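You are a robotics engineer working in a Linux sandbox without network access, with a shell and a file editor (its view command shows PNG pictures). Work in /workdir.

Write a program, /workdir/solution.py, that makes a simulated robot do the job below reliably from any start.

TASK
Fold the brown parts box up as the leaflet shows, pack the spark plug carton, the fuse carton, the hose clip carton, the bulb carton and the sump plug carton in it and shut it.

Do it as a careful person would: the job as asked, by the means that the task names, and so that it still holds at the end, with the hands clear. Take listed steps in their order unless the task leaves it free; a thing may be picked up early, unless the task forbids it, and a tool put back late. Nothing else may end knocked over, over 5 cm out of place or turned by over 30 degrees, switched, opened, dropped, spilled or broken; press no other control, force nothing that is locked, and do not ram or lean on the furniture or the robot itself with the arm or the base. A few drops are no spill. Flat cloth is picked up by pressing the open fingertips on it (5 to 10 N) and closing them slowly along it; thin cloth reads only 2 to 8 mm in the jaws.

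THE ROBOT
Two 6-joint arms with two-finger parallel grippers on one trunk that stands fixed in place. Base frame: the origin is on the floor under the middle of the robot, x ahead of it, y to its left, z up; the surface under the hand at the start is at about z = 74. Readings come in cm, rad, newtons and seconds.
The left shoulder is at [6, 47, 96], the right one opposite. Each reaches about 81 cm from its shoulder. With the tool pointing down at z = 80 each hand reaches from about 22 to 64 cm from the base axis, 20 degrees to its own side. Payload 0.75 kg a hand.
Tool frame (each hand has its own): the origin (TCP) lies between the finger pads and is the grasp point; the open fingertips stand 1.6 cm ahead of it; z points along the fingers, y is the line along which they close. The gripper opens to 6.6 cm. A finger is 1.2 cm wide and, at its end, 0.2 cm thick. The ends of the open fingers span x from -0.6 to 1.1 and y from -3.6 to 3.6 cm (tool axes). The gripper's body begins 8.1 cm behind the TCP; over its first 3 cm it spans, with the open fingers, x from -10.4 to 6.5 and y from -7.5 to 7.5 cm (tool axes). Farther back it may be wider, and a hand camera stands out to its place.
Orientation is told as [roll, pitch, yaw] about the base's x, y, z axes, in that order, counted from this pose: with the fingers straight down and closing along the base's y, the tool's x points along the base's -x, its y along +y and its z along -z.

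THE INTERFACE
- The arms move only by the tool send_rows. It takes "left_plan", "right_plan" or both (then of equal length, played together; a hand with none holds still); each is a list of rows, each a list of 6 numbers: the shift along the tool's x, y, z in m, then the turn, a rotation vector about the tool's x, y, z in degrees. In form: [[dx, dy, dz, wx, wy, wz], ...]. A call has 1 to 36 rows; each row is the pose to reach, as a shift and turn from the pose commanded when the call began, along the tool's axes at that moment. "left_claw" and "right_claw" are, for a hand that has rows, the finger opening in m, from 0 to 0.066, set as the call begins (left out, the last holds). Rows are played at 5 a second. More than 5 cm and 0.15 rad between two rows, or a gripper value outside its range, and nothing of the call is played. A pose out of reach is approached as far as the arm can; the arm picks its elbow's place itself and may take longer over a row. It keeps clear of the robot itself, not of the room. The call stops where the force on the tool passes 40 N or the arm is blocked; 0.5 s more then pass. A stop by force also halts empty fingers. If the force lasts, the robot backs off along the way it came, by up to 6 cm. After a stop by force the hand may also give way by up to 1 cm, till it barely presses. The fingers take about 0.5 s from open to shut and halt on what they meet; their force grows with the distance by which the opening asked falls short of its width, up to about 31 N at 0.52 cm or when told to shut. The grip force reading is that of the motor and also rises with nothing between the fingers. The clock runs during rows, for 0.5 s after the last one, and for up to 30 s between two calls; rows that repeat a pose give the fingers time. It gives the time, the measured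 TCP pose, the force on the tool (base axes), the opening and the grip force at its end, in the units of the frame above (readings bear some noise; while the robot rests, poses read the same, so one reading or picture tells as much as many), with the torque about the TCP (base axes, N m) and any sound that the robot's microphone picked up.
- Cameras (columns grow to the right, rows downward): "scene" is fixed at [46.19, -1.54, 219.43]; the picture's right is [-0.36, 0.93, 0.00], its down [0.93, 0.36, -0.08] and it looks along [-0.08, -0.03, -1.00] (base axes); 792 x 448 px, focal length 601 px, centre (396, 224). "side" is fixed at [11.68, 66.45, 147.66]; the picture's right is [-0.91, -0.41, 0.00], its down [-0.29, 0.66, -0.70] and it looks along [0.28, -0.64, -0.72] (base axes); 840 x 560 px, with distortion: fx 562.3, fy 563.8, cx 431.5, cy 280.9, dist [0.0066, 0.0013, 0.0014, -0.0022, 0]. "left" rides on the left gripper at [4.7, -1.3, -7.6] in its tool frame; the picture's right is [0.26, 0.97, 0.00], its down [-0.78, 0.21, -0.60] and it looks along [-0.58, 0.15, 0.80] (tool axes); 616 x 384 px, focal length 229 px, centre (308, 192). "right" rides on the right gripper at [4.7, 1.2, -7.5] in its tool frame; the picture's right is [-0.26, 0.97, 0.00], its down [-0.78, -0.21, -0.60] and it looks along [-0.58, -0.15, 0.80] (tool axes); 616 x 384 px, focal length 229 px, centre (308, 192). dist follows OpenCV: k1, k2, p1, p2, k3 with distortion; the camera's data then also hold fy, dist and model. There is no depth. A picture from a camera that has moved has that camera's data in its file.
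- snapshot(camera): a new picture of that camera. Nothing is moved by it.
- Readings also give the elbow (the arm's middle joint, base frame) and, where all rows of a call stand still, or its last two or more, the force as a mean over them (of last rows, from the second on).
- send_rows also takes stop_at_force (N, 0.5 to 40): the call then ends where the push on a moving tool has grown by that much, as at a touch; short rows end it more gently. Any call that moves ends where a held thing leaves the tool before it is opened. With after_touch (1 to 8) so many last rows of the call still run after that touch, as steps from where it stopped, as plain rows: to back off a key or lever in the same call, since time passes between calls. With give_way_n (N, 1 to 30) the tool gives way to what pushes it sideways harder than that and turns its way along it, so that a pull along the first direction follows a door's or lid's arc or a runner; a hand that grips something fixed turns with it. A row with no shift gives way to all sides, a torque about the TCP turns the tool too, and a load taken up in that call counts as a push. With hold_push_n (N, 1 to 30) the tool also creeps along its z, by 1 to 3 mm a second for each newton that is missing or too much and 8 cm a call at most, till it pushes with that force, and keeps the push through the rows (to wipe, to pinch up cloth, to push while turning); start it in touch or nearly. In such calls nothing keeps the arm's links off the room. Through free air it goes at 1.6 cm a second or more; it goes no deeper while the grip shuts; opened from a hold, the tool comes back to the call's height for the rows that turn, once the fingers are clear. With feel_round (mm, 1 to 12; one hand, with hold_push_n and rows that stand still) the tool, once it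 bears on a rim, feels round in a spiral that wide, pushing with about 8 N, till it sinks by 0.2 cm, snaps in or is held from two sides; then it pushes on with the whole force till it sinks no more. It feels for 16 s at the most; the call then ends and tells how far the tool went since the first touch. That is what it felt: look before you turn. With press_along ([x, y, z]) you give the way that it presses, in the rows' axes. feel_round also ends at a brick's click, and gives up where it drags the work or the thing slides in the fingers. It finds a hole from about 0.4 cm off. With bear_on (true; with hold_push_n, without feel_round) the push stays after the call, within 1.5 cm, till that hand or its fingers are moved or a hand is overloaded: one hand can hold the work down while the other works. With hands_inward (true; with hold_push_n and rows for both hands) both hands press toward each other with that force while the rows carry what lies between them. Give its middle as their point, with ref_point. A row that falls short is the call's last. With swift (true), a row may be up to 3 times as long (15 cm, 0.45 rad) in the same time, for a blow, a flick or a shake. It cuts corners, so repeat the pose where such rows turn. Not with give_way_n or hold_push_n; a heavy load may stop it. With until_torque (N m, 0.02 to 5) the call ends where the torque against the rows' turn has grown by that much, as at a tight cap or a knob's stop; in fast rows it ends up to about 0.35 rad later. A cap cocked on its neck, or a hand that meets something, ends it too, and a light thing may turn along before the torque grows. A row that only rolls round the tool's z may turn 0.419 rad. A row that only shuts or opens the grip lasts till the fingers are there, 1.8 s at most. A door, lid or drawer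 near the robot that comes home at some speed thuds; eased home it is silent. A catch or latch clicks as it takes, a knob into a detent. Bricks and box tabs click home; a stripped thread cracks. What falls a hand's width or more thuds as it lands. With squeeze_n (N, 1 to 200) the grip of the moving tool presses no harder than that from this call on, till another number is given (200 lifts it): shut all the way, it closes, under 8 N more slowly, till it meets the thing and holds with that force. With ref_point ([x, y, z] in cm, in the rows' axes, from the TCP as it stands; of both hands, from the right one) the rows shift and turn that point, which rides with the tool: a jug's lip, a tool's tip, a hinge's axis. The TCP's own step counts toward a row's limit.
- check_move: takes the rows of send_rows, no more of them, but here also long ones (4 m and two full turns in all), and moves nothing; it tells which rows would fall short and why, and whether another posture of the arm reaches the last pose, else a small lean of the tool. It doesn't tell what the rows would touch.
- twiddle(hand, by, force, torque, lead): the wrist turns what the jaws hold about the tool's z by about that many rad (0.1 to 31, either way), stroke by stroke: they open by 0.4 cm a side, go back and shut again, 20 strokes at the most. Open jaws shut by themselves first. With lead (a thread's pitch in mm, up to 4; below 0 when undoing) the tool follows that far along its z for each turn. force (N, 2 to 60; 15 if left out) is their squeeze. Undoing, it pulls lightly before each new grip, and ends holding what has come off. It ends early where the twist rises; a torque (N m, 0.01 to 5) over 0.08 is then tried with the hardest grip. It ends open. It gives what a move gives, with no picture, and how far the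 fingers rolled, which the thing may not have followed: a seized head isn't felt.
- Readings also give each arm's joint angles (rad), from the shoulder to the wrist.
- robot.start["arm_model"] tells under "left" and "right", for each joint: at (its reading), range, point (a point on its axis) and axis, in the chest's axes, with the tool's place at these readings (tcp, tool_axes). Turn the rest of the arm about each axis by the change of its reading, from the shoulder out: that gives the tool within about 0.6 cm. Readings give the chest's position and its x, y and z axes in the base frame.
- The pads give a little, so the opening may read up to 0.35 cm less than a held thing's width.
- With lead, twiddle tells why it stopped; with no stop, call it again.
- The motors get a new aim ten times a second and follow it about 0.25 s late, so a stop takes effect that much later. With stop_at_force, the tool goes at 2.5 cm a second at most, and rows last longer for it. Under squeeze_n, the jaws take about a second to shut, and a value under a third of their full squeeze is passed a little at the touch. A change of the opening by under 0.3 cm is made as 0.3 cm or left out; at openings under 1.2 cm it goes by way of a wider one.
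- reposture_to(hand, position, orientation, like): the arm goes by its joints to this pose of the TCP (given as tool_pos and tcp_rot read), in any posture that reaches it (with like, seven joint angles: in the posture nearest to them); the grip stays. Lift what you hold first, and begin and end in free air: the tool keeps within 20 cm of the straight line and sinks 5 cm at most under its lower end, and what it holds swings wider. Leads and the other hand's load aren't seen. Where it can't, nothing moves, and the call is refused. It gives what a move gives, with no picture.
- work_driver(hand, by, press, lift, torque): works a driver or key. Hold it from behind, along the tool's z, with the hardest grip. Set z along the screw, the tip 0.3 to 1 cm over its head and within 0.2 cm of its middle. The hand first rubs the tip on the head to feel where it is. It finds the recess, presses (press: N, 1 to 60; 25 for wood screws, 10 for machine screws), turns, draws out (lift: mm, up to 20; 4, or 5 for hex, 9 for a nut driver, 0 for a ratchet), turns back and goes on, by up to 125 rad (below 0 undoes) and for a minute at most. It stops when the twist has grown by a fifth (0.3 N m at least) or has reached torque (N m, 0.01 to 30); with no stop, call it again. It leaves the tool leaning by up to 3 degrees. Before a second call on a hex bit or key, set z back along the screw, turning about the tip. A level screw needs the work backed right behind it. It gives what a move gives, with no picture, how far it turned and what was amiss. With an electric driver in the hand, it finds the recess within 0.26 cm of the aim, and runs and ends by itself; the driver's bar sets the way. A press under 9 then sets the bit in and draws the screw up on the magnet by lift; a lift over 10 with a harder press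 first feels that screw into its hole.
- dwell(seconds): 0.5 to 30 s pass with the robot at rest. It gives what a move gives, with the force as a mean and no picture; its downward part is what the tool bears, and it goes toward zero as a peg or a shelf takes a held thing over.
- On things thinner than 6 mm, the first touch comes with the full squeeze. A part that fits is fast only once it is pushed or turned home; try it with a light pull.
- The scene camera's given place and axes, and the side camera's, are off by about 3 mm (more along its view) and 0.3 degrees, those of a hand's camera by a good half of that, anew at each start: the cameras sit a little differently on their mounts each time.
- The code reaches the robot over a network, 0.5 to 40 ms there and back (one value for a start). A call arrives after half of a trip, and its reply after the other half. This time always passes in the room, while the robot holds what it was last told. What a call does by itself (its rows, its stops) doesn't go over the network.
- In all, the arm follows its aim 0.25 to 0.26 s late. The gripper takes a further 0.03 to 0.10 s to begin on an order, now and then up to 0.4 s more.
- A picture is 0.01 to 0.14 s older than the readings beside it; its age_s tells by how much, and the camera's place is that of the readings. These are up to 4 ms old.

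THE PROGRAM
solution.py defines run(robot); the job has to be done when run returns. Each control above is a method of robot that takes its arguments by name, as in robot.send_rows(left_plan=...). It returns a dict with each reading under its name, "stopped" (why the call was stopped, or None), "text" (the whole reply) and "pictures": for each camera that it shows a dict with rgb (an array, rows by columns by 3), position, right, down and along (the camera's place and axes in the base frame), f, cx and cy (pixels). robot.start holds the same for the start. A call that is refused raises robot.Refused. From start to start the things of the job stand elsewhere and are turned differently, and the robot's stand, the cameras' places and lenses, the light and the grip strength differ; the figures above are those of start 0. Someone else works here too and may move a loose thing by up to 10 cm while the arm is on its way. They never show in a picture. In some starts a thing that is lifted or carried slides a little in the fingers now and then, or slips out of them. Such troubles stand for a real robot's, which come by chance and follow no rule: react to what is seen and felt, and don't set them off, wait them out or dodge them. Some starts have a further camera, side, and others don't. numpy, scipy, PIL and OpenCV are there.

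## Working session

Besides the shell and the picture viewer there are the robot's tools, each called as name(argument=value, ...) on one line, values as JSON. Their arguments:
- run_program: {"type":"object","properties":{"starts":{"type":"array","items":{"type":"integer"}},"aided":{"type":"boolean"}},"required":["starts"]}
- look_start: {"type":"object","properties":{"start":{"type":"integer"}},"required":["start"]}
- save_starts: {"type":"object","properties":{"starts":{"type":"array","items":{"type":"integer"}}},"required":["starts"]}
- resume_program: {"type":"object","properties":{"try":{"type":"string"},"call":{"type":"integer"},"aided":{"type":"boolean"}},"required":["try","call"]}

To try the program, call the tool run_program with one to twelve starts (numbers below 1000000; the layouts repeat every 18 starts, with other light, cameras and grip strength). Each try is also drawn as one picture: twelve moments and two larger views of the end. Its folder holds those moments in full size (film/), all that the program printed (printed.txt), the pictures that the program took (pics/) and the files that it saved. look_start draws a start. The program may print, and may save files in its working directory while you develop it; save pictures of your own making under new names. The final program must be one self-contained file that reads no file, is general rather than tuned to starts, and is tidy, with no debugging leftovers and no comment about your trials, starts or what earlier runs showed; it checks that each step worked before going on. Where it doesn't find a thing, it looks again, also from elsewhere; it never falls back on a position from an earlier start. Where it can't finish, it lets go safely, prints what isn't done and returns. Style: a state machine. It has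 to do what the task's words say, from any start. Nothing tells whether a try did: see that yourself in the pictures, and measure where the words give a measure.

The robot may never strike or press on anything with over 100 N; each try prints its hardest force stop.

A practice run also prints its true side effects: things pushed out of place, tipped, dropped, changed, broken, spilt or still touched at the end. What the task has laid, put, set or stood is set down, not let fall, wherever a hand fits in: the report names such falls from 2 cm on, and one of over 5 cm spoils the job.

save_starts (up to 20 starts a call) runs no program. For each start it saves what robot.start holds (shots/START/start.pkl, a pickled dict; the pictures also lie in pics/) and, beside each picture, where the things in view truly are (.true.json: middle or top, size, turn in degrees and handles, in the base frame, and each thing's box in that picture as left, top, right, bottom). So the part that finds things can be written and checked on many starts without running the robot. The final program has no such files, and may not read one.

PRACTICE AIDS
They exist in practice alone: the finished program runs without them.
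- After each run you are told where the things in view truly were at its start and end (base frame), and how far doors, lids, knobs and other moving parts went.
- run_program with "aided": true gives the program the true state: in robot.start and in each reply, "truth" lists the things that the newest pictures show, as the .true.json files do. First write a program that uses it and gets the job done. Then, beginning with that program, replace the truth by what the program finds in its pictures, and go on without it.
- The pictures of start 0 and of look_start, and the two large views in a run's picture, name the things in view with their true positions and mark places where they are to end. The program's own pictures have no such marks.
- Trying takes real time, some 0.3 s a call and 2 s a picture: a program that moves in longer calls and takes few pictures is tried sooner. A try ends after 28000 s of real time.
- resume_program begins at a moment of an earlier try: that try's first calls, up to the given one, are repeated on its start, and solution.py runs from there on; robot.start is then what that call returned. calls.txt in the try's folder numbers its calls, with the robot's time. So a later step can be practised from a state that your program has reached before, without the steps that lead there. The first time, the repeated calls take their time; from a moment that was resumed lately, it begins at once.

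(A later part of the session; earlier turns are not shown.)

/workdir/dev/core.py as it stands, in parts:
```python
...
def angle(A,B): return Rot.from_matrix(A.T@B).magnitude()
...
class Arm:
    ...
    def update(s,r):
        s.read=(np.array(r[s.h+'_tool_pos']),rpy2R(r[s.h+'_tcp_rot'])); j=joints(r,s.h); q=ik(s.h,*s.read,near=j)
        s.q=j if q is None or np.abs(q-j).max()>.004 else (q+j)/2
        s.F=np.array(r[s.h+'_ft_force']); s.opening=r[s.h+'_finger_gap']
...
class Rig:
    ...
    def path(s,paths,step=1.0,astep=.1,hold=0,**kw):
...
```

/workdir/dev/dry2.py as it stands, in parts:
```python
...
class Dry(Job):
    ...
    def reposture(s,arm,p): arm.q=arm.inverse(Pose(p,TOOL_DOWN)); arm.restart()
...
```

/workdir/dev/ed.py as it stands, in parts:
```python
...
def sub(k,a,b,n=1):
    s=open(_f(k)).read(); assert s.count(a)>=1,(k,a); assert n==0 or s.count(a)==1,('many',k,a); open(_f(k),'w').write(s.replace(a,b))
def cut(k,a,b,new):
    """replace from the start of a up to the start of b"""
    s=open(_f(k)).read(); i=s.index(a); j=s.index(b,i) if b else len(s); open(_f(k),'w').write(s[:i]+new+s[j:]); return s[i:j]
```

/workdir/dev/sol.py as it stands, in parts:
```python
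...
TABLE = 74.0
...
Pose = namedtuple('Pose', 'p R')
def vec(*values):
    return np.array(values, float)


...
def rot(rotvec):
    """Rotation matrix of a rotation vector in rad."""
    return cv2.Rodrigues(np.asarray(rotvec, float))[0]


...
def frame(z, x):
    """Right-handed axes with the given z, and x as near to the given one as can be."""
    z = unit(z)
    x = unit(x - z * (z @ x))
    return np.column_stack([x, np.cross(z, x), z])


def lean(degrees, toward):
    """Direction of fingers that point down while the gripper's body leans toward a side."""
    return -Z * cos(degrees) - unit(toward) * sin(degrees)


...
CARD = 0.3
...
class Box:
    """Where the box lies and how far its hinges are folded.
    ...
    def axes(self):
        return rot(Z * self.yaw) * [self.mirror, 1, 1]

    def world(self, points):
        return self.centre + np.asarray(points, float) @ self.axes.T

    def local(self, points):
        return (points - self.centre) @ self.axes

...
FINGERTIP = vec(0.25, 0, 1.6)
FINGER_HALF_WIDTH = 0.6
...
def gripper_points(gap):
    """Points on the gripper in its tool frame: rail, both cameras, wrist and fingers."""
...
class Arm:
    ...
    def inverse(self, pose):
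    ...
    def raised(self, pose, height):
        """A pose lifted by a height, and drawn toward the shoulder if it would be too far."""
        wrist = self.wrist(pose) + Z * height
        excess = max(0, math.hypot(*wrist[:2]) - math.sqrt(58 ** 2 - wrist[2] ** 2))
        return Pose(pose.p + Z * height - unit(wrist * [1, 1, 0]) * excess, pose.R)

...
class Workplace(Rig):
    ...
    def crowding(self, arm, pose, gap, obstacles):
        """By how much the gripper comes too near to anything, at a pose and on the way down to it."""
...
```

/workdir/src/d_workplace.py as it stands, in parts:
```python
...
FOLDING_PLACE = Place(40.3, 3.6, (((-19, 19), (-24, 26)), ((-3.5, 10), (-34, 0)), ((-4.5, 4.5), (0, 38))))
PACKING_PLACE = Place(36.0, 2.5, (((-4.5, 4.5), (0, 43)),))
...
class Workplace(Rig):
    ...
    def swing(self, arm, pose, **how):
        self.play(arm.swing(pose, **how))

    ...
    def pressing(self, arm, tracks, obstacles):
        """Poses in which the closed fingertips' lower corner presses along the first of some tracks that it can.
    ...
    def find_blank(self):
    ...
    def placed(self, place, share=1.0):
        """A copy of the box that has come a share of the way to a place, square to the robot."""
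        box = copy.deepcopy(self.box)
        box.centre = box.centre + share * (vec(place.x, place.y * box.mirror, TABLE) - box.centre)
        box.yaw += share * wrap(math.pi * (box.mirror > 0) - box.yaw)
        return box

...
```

```bash
cd /workdir/dev; cat t_drag.py; grep -n "def \|^class " ../src/d_workplace.py
```

```text
from dry2 import *
import itertools
FULL={'front':90,'top':90,'inner':90,'near side':90,'far side':90,'near front ear':90,'far front ear':90,'near back ear':92,'far back ear':92}
def gp(P): return P.p+gripper_points(0)@P.R.T
g=Dry(4)
for a in g.arms: g.reposture(a,vec(20,66*a.side,104))
g.find_blank()
for back,wing,flap in ((39,62,3),(30,0,3),(36,92,70)):
    g.box=Box(vec(34.5,2,TABLE),math.pi); g.box.angle.update(FULL); g.box.angle.update({'back':back,'lid':3,'flap':flap,'near wing':wing,'far wing':92})
    boxes=[g.placed(PACKING_PLACE,s) for s in np.linspace(0,1,13)]; obs=[g.obstacles(box=b) for b in boxes[::6]]
    res={}
    for arm,pts in ((g.rear,[(0,5),(0,3),(-5,3),(5,3),(0,10),(0,12)]),(g.front,[(0,-3),(5,-3),(-5,-3),(0,-4.5),(5,0),(-5,0)])):
        for p in pts:
            try: res[arm.name,p]=g.pressing(arm,[[b.world((*p,CARD)) for b in boxes]],obs)
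            except Trouble: print('  no',arm.name,p)
    for (a,p),A in res.items():
        if a==g.rear.name:
            print(back,p,'z',g.box.axes.T@A[0].R[:,2],[(q,round(cdist(gp(A[0]),gp(B[0])).min(),1)) for (b,q),B in res.items() if b!=a])
14:class Workplace(Rig):
20:    def __init__(self, robot):
27:    def front(self):
31:    def rear(self):
34:    def other(self, arm):
37:    def tool(self, point, fingers, x=X, finger=None, gap=OPEN, depth=1.6):
44:    def plan(self, arm, poses, push=None, **how):
47:    def go(self, arm, poses, push=None, **how):
50:    def swing(self, arm, pose, **how):
53:    def rise(self, arm, height, **how):
56:    def draw_back(self, arm, distance, **how):
59:    def relax(self, arm):
62:    def reach(self, arm, pose, above, claw, tolerance=0.15):
68:    def pinch(self, arm, what, widest=0.6):
73:    def stand_by(self, arm):
78:    def hold_down(self, arm, y, tilt=30):
80:        def fingertips(z):
91:    def let_go(self, arm, height=9):
95:    def stow(self, *arms):
102:    def obstacles(self, but=None, box=None):
106:    def crowding(self, arm, pose, gap, obstacles):
121:    def pressing(self, arm, tracks, obstacles):
139:    def overviews(self):
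151:    def find_blank(self):
161:    def sight_blank(self, arm):
181:    def calibrate_on_blank(self):
190:    def find_cartons(self):
199:    def stow_all(self, but=None):
204:    def look(self, ranges=None, viewer=None):
223:    def check_box_unmoved(self):
229:    def find_box_again(self, pictures, ranges):
240:    def placed(self, place, share=1.0):
247:    def is_at(self, place, slack):
253:    def drag_box(self, place):
277:    def room_needed(self, place):
```

```bash
cd /workdir/dev; cat ../src/d_workplace.py
```

```text
# ---------------------------------------------------------------- moving about the bench

NO_PUSH = np.zeros(3)
# Where the box is worked on, with y toward the front arm's side, and where hands come low around it.
Place = namedtuple('Place', 'x y room')
FOLDING_PLACE = Place(40.3, 3.6, (((-19, 19), (-24, 26)), ((-3.5, 10), (-34, 0)), ((-4.5, 4.5), (0, 38))))
PACKING_PLACE = Place(36.0, 2.5, (((-4.5, 4.5), (0, 43)),))
ROOM_FOR_BLANK = (((-17.5, 17.5), (-15.5, 27)), ((-12, 12), (-21, 33.5)))
# Offset from the blank's middle, lean away from the arm, lean across, and roll, for the left hand.
CALIBRATION_VIEWS = (((-3, 10, 15), 0.3, 0, 0), ((2, 8, 10), 0.5, 0.4, 70), ((-6, 6, 10), 0, -0.4, -70),
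                     ((-3, 2, 10), 0.6, -0.3, -20), ((-2, 6, 9), 0.7, -0.6, 60), ((-4, 14, 11), 0, 0.3, 30))


class Workplace(Rig):
    """Knows where things are, and moves the hands in the box frame.

    The front arm is the one on the front wall's side, the rear arm the one on the lid's.
    """

    def __init__(self, robot):
        super().__init__(robot)
        self.box = self.bench = self.leaflet = None
        self.cartons = [Carton(name) for name in CARTONS]
        self.packed = []

    @property
    def front(self):
        return self.arms[self.box.mirror < 0]

    @property
    def rear(self):
        return self.arms[self.box.mirror > 0]

    def other(self, arm):
        return self.arms[arm is self.arms[0]]

    def tool(self, point, fingers, x=X, finger=None, gap=OPEN, depth=1.6):
        """The pose that brings to a point the middle between the fingers, or the finger on one side."""
        axes = self.box.axes
        R = frame(axes @ fingers, axes @ x)
        y = 0 if finger is None else gap / 2 * np.sign(R[:, 1] @ axes @ finger)
        return Pose(self.box.world(point) - R @ [FINGERTIP[0], y, depth], R)

    def plan(self, arm, poses, push=None, **how):
        return arm.line(poses, push=None if push is None else self.box.axes @ push, **how)

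    def go(self, arm, poses, push=None, **how):
        self.play(self.plan(arm, poses, push, **how))

    def swing(self, arm, pose, **how):
        self.play(arm.swing(pose, **how))

    def rise(self, arm, height, **how):
        self.go(arm, [arm.raised(arm.goal, height)], step=2.5, **how)

    def draw_back(self, arm, distance, **how):
        self.go(arm, [Pose(arm.goal.p - arm.goal.R[:, 2] * distance, arm.goal.R)], step=2.5, **how)

    def relax(self, arm):
        self.go(arm, [arm.goal], NO_PUSH, rest=2)

    def reach(self, arm, pose, above, claw, tolerance=0.15):
        """Come down on a pose from above and settle there."""
        self.swing(arm, arm.raised(pose, above), claw=claw)
        self.go(arm, [pose], step=2, rest=1, learn=True)
        self.settle(arm, tolerance)

    def pinch(self, arm, what, widest=0.6):
        self.go(arm, [arm.goal], claw=0, rest=4)
        if not 0.08 < arm.gap < widest:
            raise Trouble(f'the fingers missed the {what}')

    def stand_by(self, arm):
        """Wait above the arm's own end of the blank."""
        y, height = (-18, 11) if arm is self.front else (27, 11 + 22 * sin(self.box.angle['back']))
        self.swing(arm, self.tool((0, y, height), lean(22, y * Y)))

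    def hold_down(self, arm, y, tilt=30):
        """Press on the middle line of the box with closed fingers, so that it stays put."""
        def fingertips(z):
            return self.tool((0, y, z), lean(tilt, -Y if arm is self.front else Y))

        self.stand_by(self.other(arm))
        self.swing(arm, fingertips(9.5), claw=0, rest=1)
        self.check_box_unmoved()
        self.go(arm, [fingertips(1.5)], step=2, rest=1, learn=True)
        self.settle(arm, 0.3)
        self.go(arm, [fingertips(0.4)], step=0.3, rest=1)
        self.go(arm, [arm.goal], -22 * Z, rest=2)

    def let_go(self, arm, height=9):
        self.relax(arm)
        self.rise(arm, height)

    def stow(self, *arms):
        """Take hands out over the bench's ends, where they hide nothing."""
        for arm in arms:
            if arm.goal.p[2] < TABLE + 22:
                self.rise(arm, TABLE + 22 - arm.goal.p[2])
        self.play(*(arm.swing(Pose(vec(20, 66 * arm.side, 104), TOOL_DOWN), claw=OPEN) for arm in arms))

    def obstacles(self, but=None, box=None):
        others = [each.points() for each in self.cartons if each is not but]
        return cKDTree(np.vstack([(box or self.box).surface()] + others))

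    def crowding(self, arm, pose, gap, obstacles):
        """By how much the gripper comes too near to anything, at a pose and on the way down to it."""
        poses = [arm.raised(pose, height) for height in (3, 7)] + [pose]
        if not all(arm.reaches(each, 0.06) for each in poses):
            return math.inf
        shape = np.tile(gripper_points(gap), (len(poses), 1))
        points = np.vstack([each.p + gripper_points(gap) @ each.R.T for each in poses])
        (x, _, z), up = points.T, FINGERTIP[2] - shape[:, 2]
        on_leaflet = self.leaflet[map_index(points + X * (1.5 - 0.8 * (z - TABLE))[:, None])]
        distance = np.min([obstacles.query(points, distance_upper_bound=2)[0],
                           np.hypot((x - PLATFORM_EDGE).clip(0), (z - PLATFORM_TOP).clip(0)) - 0.3,
                           np.linalg.norm((points - arm.shoulder)[:, :2], axis=1) - 11,
                           np.where(up > 2, z - TABLE - 0.6, 2), np.where(on_leaflet, -1, 2)], 0)
        return np.max(0.35 + 0.07 * up.clip(0, 10) - distance)

    def pressing(self, arm, tracks, obstacles):
        """Poses in which the closed fingertips' lower corner presses along the first of some tracks that it can.

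        The obstacles are given for the beginning, the middle and the end of the way. Fingers that lean far
        over grip poorly, so they come last.
        """
        choices = [each for tilts in ((22, 32, 10), (42,), (50,)) for each in product(tracks, tilts)]
        for (points, tilt), swing in product(choices, (0, 30, -30, 60, -60, 90, -90)):
            R = frame(lean(tilt, rot(Z * math.radians(swing)) @ (arm.shoulder - points[0]) * [1, 1, 0]), -X)
            corner = FINGERTIP - X * FINGER_HALF_WIDTH * np.clip(4 * R[2, 0], -1, 1)
            poses = [Pose(point - R @ corner, R) for point in points]
            if all(self.crowding(arm, Pose(p + 0.3 * Z, R), 0, near) < 0.1 and arm.inverse(Pose(p, R))[4] > 0.35
                   for (p, _), near in zip((poses[0], poses[len(poses) // 2], poses[-1]), obstacles)):
                return poses
        raise Trouble(f'the {arm.name} hand cannot press at {np.round(tracks[0][0]).tolist()}')

    # ---- seeing

    def overviews(self):
        """Pictures of the bench: from the fixed cameras, then from the hands, which must be stowed."""
        yield self.scene_picture()
        if 'side' in self.gains:
            yield self.picture('side')
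        for arm in self.arms:
            for x, y in ((32, 40), (50, 36), (38, 14)):
                pose = Pose(vec(x, y * arm.side, TABLE), frame(lean(20, arm.side * Y), -X))
                self.swing(arm, arm.raised(pose, 24), claw=OPEN, rest=2)
                yield self.hand_picture(arm)
            self.stow(arm)

    def find_blank(self):
        self.bench, self.leaflet = bench_maps(self.scene_picture())
        for picture in self.overviews():
            box = Box(vec(FOLDING_PLACE.x, 0, TABLE), math.pi)
            if box.search(picture, np.radians(np.arange(0, 360, 3))):
                self.box = Box(box.centre, box.yaw)
                if self.box.fit([picture], shift=(2, 4)) > 0.5:
                    return
        raise Trouble('the blank is not to be seen')

    def sight_blank(self, arm):
        """Locate the hand's camera against the blank from several poses, and its fingertips."""
        views, pictures = [], []
        for offset, away, across, roll in CALIBRATION_VIEWS:
            point = self.box.centre + vec(*offset) * [1, arm.side, 1]
            out = unit((point - arm.shoulder) * [1, 1, 0])
            axes = frame(-Z + out * away + np.cross(Z, out) * across * arm.side,
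                         rot(Z * math.radians(roll * arm.side)) @ -out)
            self.swing(arm, arm.raised(Pose(point, axes), 0), claw=OPEN, rest=2)
            picture = self.hand_picture(arm)
            pictures.append(picture)
            expected = picture.project(arm.pose.p + FINGERTIP_CORNERS @ arm.pose.R.T)
            picture.slack = (2, 8)
            if self.box.fit([picture], shift=(1e-3, 1e-3), reaches=(40, 30, 20, 12, 8, 5, 4, 3, 3)) > 0.45:
                views.append((arm.q, picture))
        self.stow(arm)
        if len(views) < 4:
            raise Trouble(f'the {arm.name} camera does not find the blank')
        return views, fingertip_pixels(pictures, expected)

    def calibrate_on_blank(self):
        shift, turn = self.calibrate([self.sight_blank(arm) for arm in self.arms])
        self.box.centre, self.box.yaw = rot(Z * turn) @ self.box.centre + shift, self.box.yaw + turn
        scene = self.scene_picture()
        scene.slack = (0.35, 0.3)
        if self.box.fit([scene], shift=(1e-3, 1e-3), reaches=(8, 6, 4, 3, 3)) < 0.5:
            raise Trouble('the blank has been moved')
        self.scene_pose = scene.pose

    def find_cartons(self):
        """Locate every carton that is not packed yet; the hands must be stowed."""
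        missing = [carton for carton in self.cartons if carton not in self.packed]
        for picture in self.overviews():
            missing = [carton for carton in missing if not carton.search(picture, self.bench)]
            if not missing:
                return self.stow_all()
        raise Trouble(f'the {missing[0].name} carton is not to be seen')

    def stow_all(self, but=None):
        out = [arm for arm in self.arms if arm is not but and abs(arm.goal.p[1]) < 62]
        if out:
            self.stow(*out)

    def look(self, ranges=None, viewer=None):
        """Update the box's pose, and the angles of the hinges named with the range each may be in.

        If an angle stays in doubt, the viewer, a free hand, looks again from higher up.
        """
        ranges, pictures = ranges or {}, []
        for again in (False, True):
            if again:
                self.rise(viewer, 7, claw=OPEN, rest=1)
            pictures += [self.hand_picture(arm) for arm in self.arms if abs(arm.goal.p[1]) < 45]
            pictures.append(self.scene_picture())
            if self.box.fit(pictures, ignore=ranges) < 0.3:
                self.find_box_again(pictures, ranges)
            lead = min([self.box.scan(pictures, hinge, *span) for hinge, span in ranges.items()], default=99)
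            self.box.fit(pictures, loose=ranges, reaches=(5, 4, 3))
            if lead > 5 or viewer is None:
                break
        return self.box.angle

    def check_box_unmoved(self):
        centre, yaw = self.box.centre, self.box.yaw
        self.look()
        if np.linalg.norm(self.box.centre - centre) + 15 * abs(wrap(self.box.yaw - yaw)) > 2.5:
            raise Trouble('the box has been moved')

    def find_box_again(self, pictures, ranges):
        for picture in pictures[::-1]:
            box = copy.deepcopy(self.box)
            if (box.search(picture, box.yaw + np.radians(np.arange(-45, 46, 3)))
                    and box.fit(pictures, ignore=ranges, shift=(2, 5)) > 0.3):
                self.box = box
                return
        raise Trouble('the box is not to be seen')

    # ---- shifting the box

    def placed(self, place, share=1.0):
        """A copy of the box that has come a share of the way to a place, square to the robot."""
        box = copy.deepcopy(self.box)
        box.centre = box.centre + share * (vec(place.x, place.y * box.mirror, TABLE) - box.centre)
        box.yaw += share * wrap(math.pi * (box.mirror > 0) - box.yaw)
        return box

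    def is_at(self, place, slack):
        """Whether the box is square, and near enough to a place."""
        goal = self.placed(place)
        off = vec(*(goal.centre - self.box.centre)[:2], math.degrees(goal.yaw - self.box.yaw))
        return (abs(off) < slack * vec(1.0, 1.1, 3.0)).all()

    def drag_box(self, place):
        """Press a fingertip of each hand on the card and slide it to a place."""
        boxes = [self.placed(place, share) for share in np.linspace(0, 1, 13)]
        obstacles = [self.obstacles(box=box) for box in boxes[::6]]
        front = (-3, 0, 3) if self.box.angle['front'] > 5 else (-15, -10, -3)
        front, rear = ((-3,), (5,)) if self.box.angle['back'] > 5 else (front, (24, 17, 10))
        paths = {arm: self.pressing(arm, [[box.world((0, y, CARD)) for box in boxes] for y in choices], obstacles)
                 for arm, choices in ((self.front, front), (self.rear, rear))}
        for arm, path in paths.items():
            self.swing(arm, arm.raised(path[0], 10), claw=0)
        self.look()
        if np.linalg.norm(self.box.centre - boxes[0].centre) > 1.5:
            return
        self.play(*(arm.line([arm.raised(path[0], 1)], step=2, rest=1, learn=True) for arm, path in paths.items()))
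        self.play(*(arm.line(path[:1], step=0.3, rest=2, push=-8 * Z) for arm, path in paths.items()))
        ways = {arm: (path[-1].p - path[0].p) / max(0.7, np.linalg.norm(path[-1].p - path[0].p))
                for arm, path in paths.items()}
        self.play(*(arm.line(path[1:] + [Pose(path[-1].p + 0.3 * ways[arm], path[-1].R)], step=2, rest=1,
                             push=5 * ways[arm] - 11 * Z) for arm, path in paths.items()))
        self.box = boxes[-1]
        self.play(*(arm.line([arm.goal], rest=2, push=NO_PUSH) for arm in paths))
        self.play(*(arm.line([arm.raised(arm.goal, 11)], step=2.5) for arm in paths))
        self.look()

    def room_needed(self, place):
        """Map of where the blank slides on its way to a place, and where the hands come low there."""
        needed = np.zeros(MAP_POINTS.shape[:2], bool)
        for share in np.linspace(0, 1, 9):
            local = self.placed(place, share).local(MAP_POINTS)
            for (x0, x1), (y0, y1) in ROOM_FOR_BLANK + place.room * int(share):
                needed |= (local[..., 0] > x0) & (local[..., 0] < x1) & (local[..., 1] > y0) & (local[..., 1] < y1)
        return needed
```

```bash
cd /workdir/dev; grep -n "keep_box_at" ../src/*.py; grep -n "def keep_box_at" -A22 ../src/*.py; grep -n "packing_place" ../src/*.py; grep -n "def gripper_points" -A22 ../src/c_motion.py; cat stub.py
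```

```text
../src/g_job.py:82:    def keep_box_at(self, place):
../src/g_job.py:141:        self.keep_box_at(FOLDING_PLACE)
../src/g_job.py:165:        self.keep_box_at(self.packing_place)
../src/g_job.py:82:    def keep_box_at(self, place):
../src/g_job.py-83-        """Slide the box back if it has strayed; after a failure, even if by little."""
../src/g_job.py-84-        self.bring_box_to(place, 0.9 if self.troubled else 1.6)
../src/g_job.py-85-
../src/g_job.py-86-    def overbend(self, hinge, crease, top, low, aim, most=168):
../src/g_job.py-87-        """Crease a hinge until it rests at no less than an angle, farther over each time if there is room."""
../src/g_job.py-88-        for _ in range(3):
../src/g_job.py-89-            if self.box.angle[hinge] >= low:
../src/g_job.py-90-                return
../src/g_job.py-91-            crease(top)
../src/g_job.py-92-            top = min(top + max(0, aim - self.box.angle[hinge]) / 0.6, top + 15, most)
../src/g_job.py-93-        if self.box.angle[hinge] < low - 6:
../src/g_job.py-94-            raise Trouble(f'the {hinge} springs back to {self.box.angle[hinge]:.0f} degrees')
../src/g_job.py-95-
../src/g_job.py-96-    def survey(self):
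../src/g_job.py-97-        for arm in self.arms:
../src/g_job.py-98-            self.reposture(arm, vec(20, 66 * arm.side, 104))
../src/g_job.py-99-        self.scene_pose = None
../src/g_job.py-100-        self.find_blank()
../src/g_job.py-101-        self.calibrate_on_blank()
../src/g_job.py-102-        self.find_cartons()
../src/g_job.py-103-        return State.SIDES
../src/g_job.py-104-
../src/f_folding.py:24:        self.packing_place = PACKING_PLACE
../src/f_folding.py:386:            self.packing_place = PACKING_PLACE._replace(x=min(self.box.centre[0] + 2, FOLDING_PLACE.x))
../src/g_job.py:165:        self.keep_box_at(self.packing_place)
18:def gripper_points(gap):
19-    """Points on the gripper in its tool frame: rail, both cameras, wrist and fingers."""
20-    blocks = (((-1.5, 2), (-7.5, 7.5), (-10, -7.2)), ((2, 6.8), (-2.6, 2.6), (-10, -7.2)),
21-              ((-11.2, -6.5), (-2.2, 2.2), (-13.3, -9)), ((-3, 3), (-3, 3), (-22, -10)))
22-    fingers = [(0.25 + across * min(0.6 + 0.32 * up, 2.7),
23-                side * (gap / 2 + 0.07 * up + outer * min(0.2 + 0.43 * up, 2.4)), 1.6 - up)
24-               for up in np.arange(0, 8.9, 0.55) for across in (-1, 0, 1) for side in (-1, 1) for outer in (0, 1)]
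25-    return np.vstack([grid(*block, step=1.5) for block in blocks] + [fingers])
26-
27-
28-class Arm:
29-    """One arm: its kinematics, its calibration, and aims that make up for its soft joints."""
30-
31-    def __init__(self, name, reply):
32-        self.name, self.side = name, 1 if name == 'left' else -1
33-        self.shoulder = vec(6, 47 * self.side, 96)
34-        self.joint_axes = np.array([-self.side * Z, Y, Y, -self.side * Z, Y, -self.side * Z])
35-        self.offset = np.zeros(6)  # true joint angles less the readings
36-        self.mount = np.zeros(6)  # shift and turn of the camera on the tool
37-        self.read(reply)
38-        self.restart()
39-
40-    def read(self, reply):
import sys; sys.path.insert(0,'/workdir/dev')
from devjob import *
def stop(): raise SystemError('enough')
@practice
def run(g):
    n=startno()
    if n in (112,220): g.packing_place=sol.PACKING_PLACE=sol.PACKING_PLACE._replace(x=33.5 if n==112 else 32.5)
    g.survey()
    g.pack=stop
    g.run(State.BACK_WALL)
```

```bash
cd /workdir/dev; cat ../src/g_job.py; grep -n "def iron_wing" -A50 ../src/f_folding.py
```

```text
# ---------------------------------------------------------------- the job

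class State(Enum):
    SURVEY = 'find the blank and calibrate the arms'
    SIDES = 'fold the sides up'
    FRONT_EARS = 'turn the front ears in'
    FRONT_WALL = 'roll the front wall over the ears'
    BACK_EARS = 'turn the back ears in'
    BACK_WALL = 'raise the back wall'
    WINGS = "fold the lid's wings in and crease its flap"
    PACK = 'pack the cartons'
    SHUT = 'shut the lid'
    DONE = 'take the hands away'


# The hinges that a step works on, with the range in which a failure may leave each.
UNSURE = {State.SIDES: {'side': (0, 111), 'front ear': (-51, 54)},
          State.FRONT_EARS: {'front ear': (-51, 120)},
          State.FRONT_WALL: {'front': (0, 93)},
          State.BACK_EARS: {'back ear': (-45, 120)},
          State.BACK_WALL: {'back': (0, 75), 'flap': (0, 60)},
          State.WINGS: {'back': (15, 75), 'wing': (0, 120), 'flap': (0, 120)},
          State.SHUT: {'back': (0, 93), 'lid': (0, 93)}}


class Job(Folding):
    """The state machine: each state does its step, checks it and names the next state."""

    TRIES = 4

    def __init__(self, robot):
        super().__init__(robot)
        self.troubled = False

    def run(self, state=State.SURVEY):
        failures = Counter()
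        while state is not State.DONE:
            try:
                if self.troubled and state is not State.SURVEY:
                    self.take_stock(state)
                state, self.troubled = getattr(self, state.name.lower())(), False
            except (Trouble, self.robot.Refused) as trouble:
                print(f'Could not {state.value}: {trouble}')
                self.troubled = True
                attempt = state, len(self.packed), self.carrying is None
                failures[attempt] += 1
                self.come_clear()
                if failures[attempt] >= self.TRIES:
                    steps = list(State)
                    print('Not done:', '; '.join(step.value for step in steps[steps.index(state):-1]))
                    return
        print('The box is folded, packed and shut.')

    def come_clear(self):
        """Ease off, let go of whatever is held, and take both hands away."""
        for arm in self.arms:
            try:
                if self.carrying and self.carrying[0] is arm:
                    self.put_back()
                self.play(arm.line([arm.goal], push=NO_PUSH, rest=2))
                if arm.gap > 0.05:
                    self.play(arm.line([arm.goal], claw=min(arm.gap + 2.5, OPEN), rest=2))
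                if arm.goal.p[2] < TABLE + 20:
                    self.draw_back(arm, 6)
                    self.rise(arm, 6)
            except (Trouble, self.robot.Refused) as trouble:
                print(f'Could not free the {arm.name} hand: {trouble}')
        for arm in self.arms:
            try:
                self.stow(arm)
            except (Trouble, self.robot.Refused) as trouble:
                print(f'Could not stow the {arm.name} hand: {trouble}')

    def take_stock(self, state):
        """Find everything anew after a failure, with the folds that the failed step may have changed."""
        self.look()
        self.find_cartons()
        self.stand_by(self.front)
        self.look({hinge: span for hinge in HINGES for name, span in UNSURE.get(state, {}).items()
                   if hinge in (name, sided(name, 1), sided(name, -1))})

    def keep_box_at(self, place):
        """Slide the box back if it has strayed; after a failure, even if by little."""
        self.bring_box_to(place, 0.9 if self.troubled else 1.6)

    def overbend(self, hinge, crease, top, low, aim, most=168):
        """Crease a hinge until it rests at no less than an angle, farther over each time if there is room."""
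        for _ in range(3):
            if self.box.angle[hinge] >= low:
                return
            crease(top)
            top = min(top + max(0, aim - self.box.angle[hinge]) / 0.6, top + 15, most)
        if self.box.angle[hinge] < low - 6:
            raise Trouble(f'the {hinge} springs back to {self.box.angle[hinge]:.0f} degrees')

    def survey(self):
        for arm in self.arms:
            self.reposture(arm, vec(20, 66 * arm.side, 104))
        self.scene_pose = None
        self.find_blank()
        self.calibrate_on_blank()
        self.find_cartons()
        return State.SIDES

    def sides(self):
        self.bring_box_to(FOLDING_PLACE)
        self.hold_down(self.rear, 2.5)
        for side in (1, -1):
            self.stand_by(self.front)
            if self.box.angle[sided('side', side)] < 50:
                self.raise_side(side)
            self.overbend(sided('side', side), partial(self.crease_side, side), 150, 84, 92)
        self.let_go(self.rear)
        return State.FRONT_EARS

    def front_ears(self):
        self.bring_box_to(FOLDING_PLACE)
        self.hold_down(self.rear, 15)
        for side in (-1, 1):
            self.overbend(sided('front ear', side), partial(self.turn_front_ear, side), 151, 79, 88)
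        self.swing(self.front, self.tool((0, -19, 11), lean(12, -Y)), claw=4.6)
        self.let_go(self.rear)
        return State.FRONT_WALL

    def front_wall(self):
        self.bring_box_to(FOLDING_PLACE)
        self.hold_down(self.rear, 2.5)
        if self.box.angle['inner'] < 40:
            self.raise_front()
        self.roll_front()
        self.clamp_front()
        self.latch_front()
        sprung = dict(self.box.angle)
        self.box.angle.update(zip(FRONT_CHAIN, (90, 90, 90)))
        if self.look({'front': (35, 95)})['front'] < 80:
            self.box.angle = sprung
            raise Trouble('the tabs do not hold')
        return State.BACK_EARS

    def back_ears(self):
        self.keep_box_at(FOLDING_PLACE)
        self.reach(self.front, self.on_wall_top(-6, 7), 4, 0, 0.4)
        self.press_wall_top(22)
        for side in (1, -1):
            self.overbend(sided('back ear', side), partial(self.sweep_back_ear, side), 156, 86, 95)
        self.stand_by(self.rear)
        self.let_go(self.front, 5)
        return State.BACK_WALL

    def back_wall(self):
        self.look()
        self.bring_box_to(PACKING_PLACE)
        if self.box.angle['back'] < 25:
            self.hold_down(self.front, 15.5, 38)
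            edge = self.start_panel(self.rear, Edge(vec(0, 26.49, 0), Y, 4.51, X, X, 6.4, 7, 9), ['flap'], 48, 0.8)
            self.let_go(self.front)
            self.hold_down(self.front, 0, 22)
            self.raise_back(edge.root[2])
            self.let_go(self.front)
        if self.look({'back': (0, 75), 'lid': (-15, 30)}, self.rear)['back'] < 25:
            raise Trouble('the back wall stays down')
        return State.WINGS

    def wings(self):
        self.keep_box_at(self.packing_place)
        self.hold_down(self.front, 0.5, 28)
        for side in (-1, 1):
            wing = sided('wing', side)
            self.overbend(wing, partial(self.turn_wing, side), 112, 52, 62)
            self.overbend(wing, partial(self.iron_wing, side), 158, 86, 94)
            self.stand_by(self.rear)
        self.overbend('flap', self.crease_flap, 122, 56, 72, most=122)  # beyond that, the hands would meet
        self.let_go(self.front, 12)
        return State.PACK

    def pack(self):
        for carton in self.cartons:
            if carton not in self.packed:
                self.pack_carton(carton)
        return State.SHUT

    def shut(self):
        self.stow_all(but=self.front)
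        self.sweep_lid()
        self.tuck_flap()
        self.press_lid()
        self.stand_by(self.front)
        lid = self.look({'lid': (60, 96)}, self.front)['lid']
        self.stow(*self.arms)
        if lid < 78 or self.cartons_show():
            raise Trouble('the lid does not stay shut')
        return State.DONE


def run(robot):
    Job(robot).run()
375:    def iron_wing(self, side, top):
376-        """Slide the fingers in over a turned wing, one of them behind the lid, and so bend it over to an angle."""
377-        arm, wing = self.rear, sided('wing', side)
378-        wide, middle, narrow = 5.4, 4.4, 4.5 * sin(top) + CARD
379-        slope = self.box.angle['back'] + self.box.angle['lid'] - 2
380-
381-        def astride(outward, gap, clear):
382-            return self.at_wing(side, outward, gap / 2 - CARD / 2 - clear, slope)
383-
384-        self.come_in(arm, astride(4.5 * cos(self.box.angle[wing]) + 2.1, wide, 2.1), wide)
385-        if side > 0 and np.linalg.norm(arm.pose.p - arm.goal.p) > 0.9:  # the robot keeps the hand off its deck
386-            self.packing_place = PACKING_PLACE._replace(x=min(self.box.centre[0] + 2, FOLDING_PLACE.x))
387-            raise Trouble(f'the hand has no room beside the {wing}')
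388-        self.go(arm, [astride(0.4, wide, 2.1)], -side * X, step=0.7, rest=1)
389-        self.go(arm, [astride(-1.3, middle, 0.7)], claw=middle, step=0.4, rest=1)
390-        if np.linalg.norm(arm.pose.p - arm.goal.p) < 1.4:
391-            self.go(arm, [astride(-3.4, narrow, 0.1)], claw=narrow, step=0.4, rest=1)
392-            self.dwell(self.SET_TIME)
393-        self.go(arm, [astride(3.5, narrow, 0.1)], NO_PUSH)  # if they opened now, they would catch the wing's edge
394-        self.draw_back(arm, 8, rest=1)
395-        self.look({'back': (15, 75), wing: (0, 125)}, arm)
396-
397-    def crease_flap(self, top):
398-        """Grip the flap and bend it over to an angle; the lid is let down a little, so that the hand can follow."""
399-        arm, first = self.rear, [self.box.angle[hinge] for hinge in BACK_CHAIN]
400-        over, rest = (34, 2, top), (*first[:2], 0.6 * top)
401-        self.come_in(arm, self.flap_grip(first, askew=True), 5.5)
402-        self.pinch(arm, 'flap')
403-        self.go(arm, self.flap_grips(first, over, askew=True), bearing(40), turn=0.11, rest=1)
404-        self.dwell(self.SET_TIME)
405-        self.go(arm, self.flap_grips(over, rest, askew=True), NO_PUSH, turn=0.11)
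406-        self.go(arm, [arm.goal], claw=4, rest=1)
407-        self.draw_back(arm, 6)
408-        self.stand_by(arm)
409-        self.look({'flap': (0, 125), 'back': (15, 75)}, arm)
410-
411-    # ---- the lid
412-
413-    def behind_lid(self, back, lid=0.0, along=10.5, off=0.0):
414-        """The pose with the closed fingertips on the lid's outer face, at these two folds."""
415-        point = self.on_lid(back, lid, along) + (0.15 + off) * bearing(back + lid - 90)
416-        return self.tool(point, lean(np.interp(back + lid, (10, 40, 120, 180), (35, 45, 45, 25)), Y))
417-
418-    def on_flap(self, lid, flap, along=3.1):
419-        """The pose with the closed fingertips on the flap's outer face, at these two folds."""
420-        point = (vec(0, 7.42, 5.42) + 13.8 * bearing(90 + lid)
421-                 + along * bearing(90 + lid + flap) + 0.3 * bearing(lid + flap))
422-        return self.tool(point, lean(58, -Y))
423-
424-    def sweep_lid(self):
425-        """Bring the lid halfway over, while the front hand steadies the box."""
```

```bash
cd /workdir/dev; cp -r ../src src_099; python - <<'E'
from ed import *
cut('d', "        obstacles = [self.obstacles(box=box) for box in boxes[::6]]\n        front = (-3, 0, 3)", "        for arm, path in paths.items():\n            self.swing(arm, arm.raised(path[0], 10), claw=0)", "        paths = self.dragging(boxes)\n")
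sub('d', '''    def drag_box(self, place):
''', '''    def dragging(self, boxes):
        """The poses in which each hand slides the box through these places, clear of the other hand."""
        front = [(0, y) for y in ((-3, 0, 3) if self.box.angle['front'] > 5 else (-15, -10, -3))]
        rear = [(0, y) for y in (24, 17, 10)]
        if self.box.angle['back'] > 5:
            front, rear = [(5, -3), (3, -4.5), (0, -4.5)], [(-5, 3)]
        paths, obstacles = {}, [self.obstacles(box=box) for box in boxes[::6]]
        for arm, spots in ((self.rear, rear), (self.front, front)):
            paths[arm] = self.pressing(arm, [[box.world((*spot, CARD)) for box in boxes] for spot in spots], obstacles)
            hands = [p + gripper_points(0) @ R.T for p, R in paths[arm][::6]]
            obstacles = [cKDTree(np.vstack([near.data] + [hand + 2 * way for way in (X, -X, Y, -Y)]))
                         for near, hand in zip(obstacles, hands)]
        return paths

    def drag_box(self, place):
''')
sub('f', "min(self.box.centre[0] + 2, FOLDING_PLACE.x)", "min(self.box.centre[0] + 2, 38)")
E
python build.py; sed -n '/def dragging/,/def room_needed/p' ../src/d_workplace.py | head -40
cat > t_drag2.py <<'E'
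from dry2 import *
import time
FULL={'front':90,'top':90,'inner':90,'near side':90,'far side':90,'near front ear':90,'far front ear':90,'near back ear':92,'far back ear':92}
def gp(P): return P.p+gripper_points(0)@P.R.T
g=Dry(4)
for a in g.arms: g.reposture(a,vec(20,66*a.side,104))
g.find_blank()
for yaw,y in ((math.pi,2),(0,-2)):
  for x0,x1 in ((34.5,36),(36,38),(38.5,36)):
    for back,wing,flap in ((39,62,3),(30,0,3),(36,92,70)):
        g.box=Box(vec(x0,y,TABLE),yaw); g.box.angle.update(FULL); g.box.angle.update({'back':back,'lid':3,'flap':flap,'near wing':wing,'far wing':92})
        place=PACKING_PLACE._replace(x=x1)
        boxes=[g.placed(place,s) for s in np.linspace(0,1,13)]
        t=time.time()
        try:
            P=g.dragging(boxes); A,B=P[g.rear],P[g.front]
            print(round(yaw),x0,x1,back,'rear z',np.round(g.box.axes.T@A[0].R[:,2],2),'front z',np.round(g.box.axes.T@B[0].R[:,2],2),np.round(g.box.local(B[0].p),1),[round(cdist(gp(A[i]),gp(B[i])).min(),1) for i in (0,12)],round(time.time()-t,1))
        except Trouble as e: print(round(yaw),x0,x1,back,e)
E
python t_drag2.py
```

```text
    def dragging(self, boxes):
        """The poses in which each hand slides the box through these places, clear of the other hand."""
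        front = [(0, y) for y in ((-3, 0, 3) if self.box.angle['front'] > 5 else (-15, -10, -3))]
        rear = [(0, y) for y in (24, 17, 10)]
        if self.box.angle['back'] > 5:
            front, rear = [(5, -3), (3, -4.5), (0, -4.5)], [(-5, 3)]
        paths, obstacles = {}, [self.obstacles(box=box) for box in boxes[::6]]
        for arm, spots in ((self.rear, rear), (self.front, front)):
            paths[arm] = self.pressing(arm, [[box.world((*spot, CARD)) for box in boxes] for spot in spots], obstacles)
            hands = [p + gripper_points(0) @ R.T for p, R in paths[arm][::6]]
            obstacles = [cKDTree(np.vstack([near.data] + [hand + 2 * way for way in (X, -X, Y, -Y)]))
                         for near, hand in zip(obstacles, hands)]
        return paths

    def drag_box(self, place):
        """Press a fingertip of each hand on the card and slide it to a place."""
        boxes = [self.placed(place, share) for share in np.linspace(0, 1, 13)]
        paths = self.dragging(boxes)
        for arm, path in paths.items():
            self.swing(arm, arm.raised(path[0], 10), claw=0)
        self.look()
        if np.linalg.norm(self.box.centre - boxes[0].centre) > 1.5:
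            return
        self.play(*(arm.line([arm.raised(path[0], 1)], step=2, rest=1, learn=True) for arm, path in paths.items()))
        self.play(*(arm.line(path[:1], step=0.3, rest=2, push=-8 * Z) for arm, path in paths.items()))
        ways = {arm: (path[-1].p - path[0].p) / max(0.7, np.linalg.norm(path[-1].p - path[0].p))
                for arm, path in paths.items()}
        self.play(*(arm.line(path[1:] + [Pose(path[-1].p + 0.3 * ways[arm], path[-1].R)], step=2, rest=1,
                             push=5 * ways[arm] - 11 * Z) for arm, path in paths.items()))
        self.box = boxes[-1]
        self.play(*(arm.line([arm.goal], rest=2, push=NO_PUSH) for arm in paths))
        self.play(*(arm.line([arm.raised(arm.goal, 11)], step=2.5) for arm in paths))
        self.look()

    def room_needed(self, place):
3 34.5 36 39 the left hand cannot press at [30.0, 5.0, 74.0]
3 34.5 36 30 the left hand cannot press at [30.0, 5.0, 74.0]
3 34.5 36 36 the left hand cannot press at [30.0, 5.0, 74.0]
3 36 38 39 the left hand cannot press at [31.0, 5.0, 74.0]
3 36 38 30 the left hand cannot press at [31.0, 5.0, 74.0]
3 36 38 36 the left hand cannot press at [31.0, 5.0, 74.0]
3 38.5 36 39 the left hand cannot press at [34.0, 5.0, 74.0]
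3 38.5 36 30 the left hand cannot press at [34.0, 5.0, 74.0]
3 38.5 36 36 the left hand cannot press at [34.0, 5.0, 74.0]
0 34.5 36 39 the right hand cannot press at [30.0, -5.0, 74.0]
0 34.5 36 30 the right hand cannot press at [30.0, -5.0, 74.0]
0 34.5 36 36 the right hand cannot press at [30.0, -5.0, 74.0]
0 36 38 39 the right hand cannot press at [31.0, -5.0, 74.0]
0 36 38 30 the right hand cannot press at [31.0, -5.0, 74.0]
0 36 38 36 the right hand cannot press at [31.0, -5.0, 74.0]
0 38.5 36 39 the right hand cannot press at [34.0, -5.0, 74.0]
0 38.5 36 30 the right hand cannot press at [34.0, -5.0, 74.0]
0 38.5 36 36 the right hand cannot press at [34.0, -5.0, 74.0]
```

```bash
cd /workdir/dev; cat > t_drag3.py <<'E'
from dry2 import *
import time
from itertools import product
FULL={'front':90,'top':90,'inner':90,'near side':90,'far side':90,'near front ear':90,'far front ear':90,'near back ear':92,'far back ear':92}
def gp(P): return P.p+gripper_points(0)@P.R.T
g=Dry(4)
for a in g.arms: g.reposture(a,vec(20,66*a.side,104))
g.find_blank()
g.box=Box(vec(36,2,TABLE),math.pi); g.box.angle.update(FULL); g.box.angle.update({'back':38,'lid':3,'flap':3,'near wing':62,'far wing':92})
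near=g.obstacles()
res={}
for arm,spots in ((g.rear,[(0,5),(0,3),(-5,3),(5,3),(-5,5),(5,5),(-6.5,4)]),(g.front,[(0,-3),(5,-3),(-5,-3),(0,-4.5),(5,-4.5),(-5,-4.5),(6.5,-4)])):
    res[arm]=[]
    for spot,tilt,swing in product(spots,(10,22,32,42),(0,30,-30,60,-60,90,-90)):
        pt=g.box.world((*spot,CARD))
        R = frame(lean(tilt, rot(Z * math.radians(swing)) @ (arm.shoulder - pt) * [1, 1, 0]), -X)
        corner = FINGERTIP - X * FINGER_HALF_WIDTH * np.clip(4 * R[2, 0], -1, 1)
        P=Pose(pt-R@corner,R)
        if g.crowding(arm,Pose(P.p+0.3*Z,R),0,near)<0.1 and arm.inverse(P)[4]>0.35: res[arm].append(((spot,tilt,swing),cKDTree(gp(P))))
    print(arm.name,len(res[arm]),[k for k,_ in res[arm]])
out=sorted(((round(A.query(B.data)[0].min(),1),a,b) for a,A in res[g.rear] for b,B in res[g.front]),reverse=True)
for o in out[:30]: print(o)
E
time python t_drag3.py
```

```text
right 48 [((0, 5), 10, 0), ((0, 5), 10, 30), ((0, 5), 10, -30), ((0, 5), 10, 60), ((0, 5), 10, -60), ((0, 5), 10, 90), ((0, 5), 10, -90), ((0, 5), 22, -30), ((0, 5), 22, -60), ((0, 5), 22, 90), ((0, 5), 22, -90), ((0, 3), 10, 0), ((0, 3), 10, 30), ((0, 3), 10, -30), ((0, 3), 10, 60), ((0, 3), 10, -60), ((0, 3), 10, 90), ((0, 3), 10, -90), ((0, 3), 22, 0), ((0, 3), 22, -30), ((0, 3), 22, 60), ((0, 3), 22, -60), ((0, 3), 22, 90), ((0, 3), 22, -90), ((-5, 3), 10, 0), ((-5, 3), 10, -30), ((-5, 3), 10, -60), ((-5, 3), 10, 90), ((-5, 3), 10, -90), ((-5, 3), 22, -30), ((-5, 3), 22, -60), ((-5, 3), 22, -90), ((-5, 3), 32, -60), ((-5, 3), 42, -60), ((5, 3), 10, -30), ((5, 3), 10, 60), ((5, 3), 10, -60), ((5, 3), 10, 90), ((5, 3), 10, -90), ((5, 3), 22, -60), ((5, 3), 22, 90), ((5, 3), 22, -90), ((-5, 5), 22, -90), ((-5, 5), 32, -90), ((-6.5, 4), 10, -60), ((-6.5, 4), 10, -90), ((-6.5, 4), 22, -60), ((-6.5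, 4), 32, -60)]
left 22 [((0, -3), 10, 30), ((0, -3), 10, 60), ((0, -3), 10, 90), ((0, -3), 22, 60), ((0, -3), 22, 90), ((5, -3), 10, 60), ((5, -3), 10, 90), ((5, -3), 22, 60), ((5, -3), 22, 90), ((-5, -3), 10, 30), ((-5, -3), 10, 60), ((-5, -3), 10, 90), ((-5, -3), 22, 60), ((-5, -3), 22, 90), ((-5, -3), 32, 60), ((-5, -3), 32, 90), ((-5, -3), 42, 60), ((-5, -3), 42, 90), ((0, -4.5), 22, 90), ((-5, -4.5), 22, 90), ((-5, -4.5), 32, 90), ((-5, -4.5), 42, 90)]
(np.float64(2.6), ((-5, 3), 10, 90), ((5, -3), 22, 60))
(np.float64(2.1), ((-5, 3), 10, 0), ((5, -3), 22, 60))
(np.float64(1.8), ((5, 3), 22, -60), ((-5, -3), 10, 30))
(np.float64(1.7), ((-5, 3), 10, -30), ((5, -3), 22, 60))
(np.float64(1.5), ((-5, 3), 22, -30), ((5, -3), 22, 60))
(np.float64(1.3), ((0, 5), 22, 90), ((5, -3), 22, 60))
(np.float64(1.3), ((-6.5, 4), 10, -60), ((5, -3), 22, 60))
(np.float64(1.3), ((-6.5, 4), 10, -60), ((5, -3), 10, 60))
(np.float64(1.0), ((0, 5), 10, 90), ((5, -3), 22, 60))
(np.float64(0.9), ((0, 3), 22, 90), ((5, -3), 22, 60))
(np.float64(0.9), ((0, 3), 10, 90), ((5, -3), 22, 60))
(np.float64(0.8), ((0, 5), 22, 90), ((5, -3), 10, 60))
(np.float64(0.8), ((0, 3), 22, 90), ((5, -3), 22, 90))
(np.float64(0.8), ((-5, 3), 10, 90), ((5, -3), 10, 90))
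(np.float64(0.8), ((-5, 3), 10, 90), ((0, -3), 22, 60))
(np.float64(0.7), ((5, 3), 10, -30), ((-5, -3), 10, 90))
(np.float64(0.7), ((0, 5), 22, -60), ((-5, -3), 10, 30))
(np.float64(0.7), ((0, 3), 22, 60), ((5, -3), 22, 90))
(np.float64(0.7), ((0, 3), 22, 60), ((5, -3), 22, 60))
(np.float64(0.7), ((-5, 3), 10, 0), ((0, -3), 10, 30))
(np.float64(0.7), ((-6.5, 4), 22, -60), ((5, -3), 10, 60))
(np.float64(0.7), ((-6.5, 4), 10, -90), ((0, -3), 10, 30))
(np.float64(0.6), ((5, 3), 22, -60), ((0, -3), 10, 30))
(np.float64(0.6), ((5, 3), 22, -60), ((-5, -3), 10, 90))
(np.float64(0.6), ((5, 3), 22, -60), ((-5, -3), 10, 60))
(np.float64(0.6), ((5, 3), 10, -60), ((-5, -3), 10, 60))
(np.float64(0.6), ((5, 3), 10, -90), ((-5, -3), 10, 90))
(np.float64(0.6), ((0, 5), 22, 90), ((5, -3), 22, 90))
(np.float64(0.6), ((0, 5), 22, -30), ((5, -3), 22, 60))
(np.float64(0.6), ((0, 5), 22, -30), ((-5, -3), 10, 90))
real	0m3.980s
user	0m3.990s
sys	0m0.115s
```

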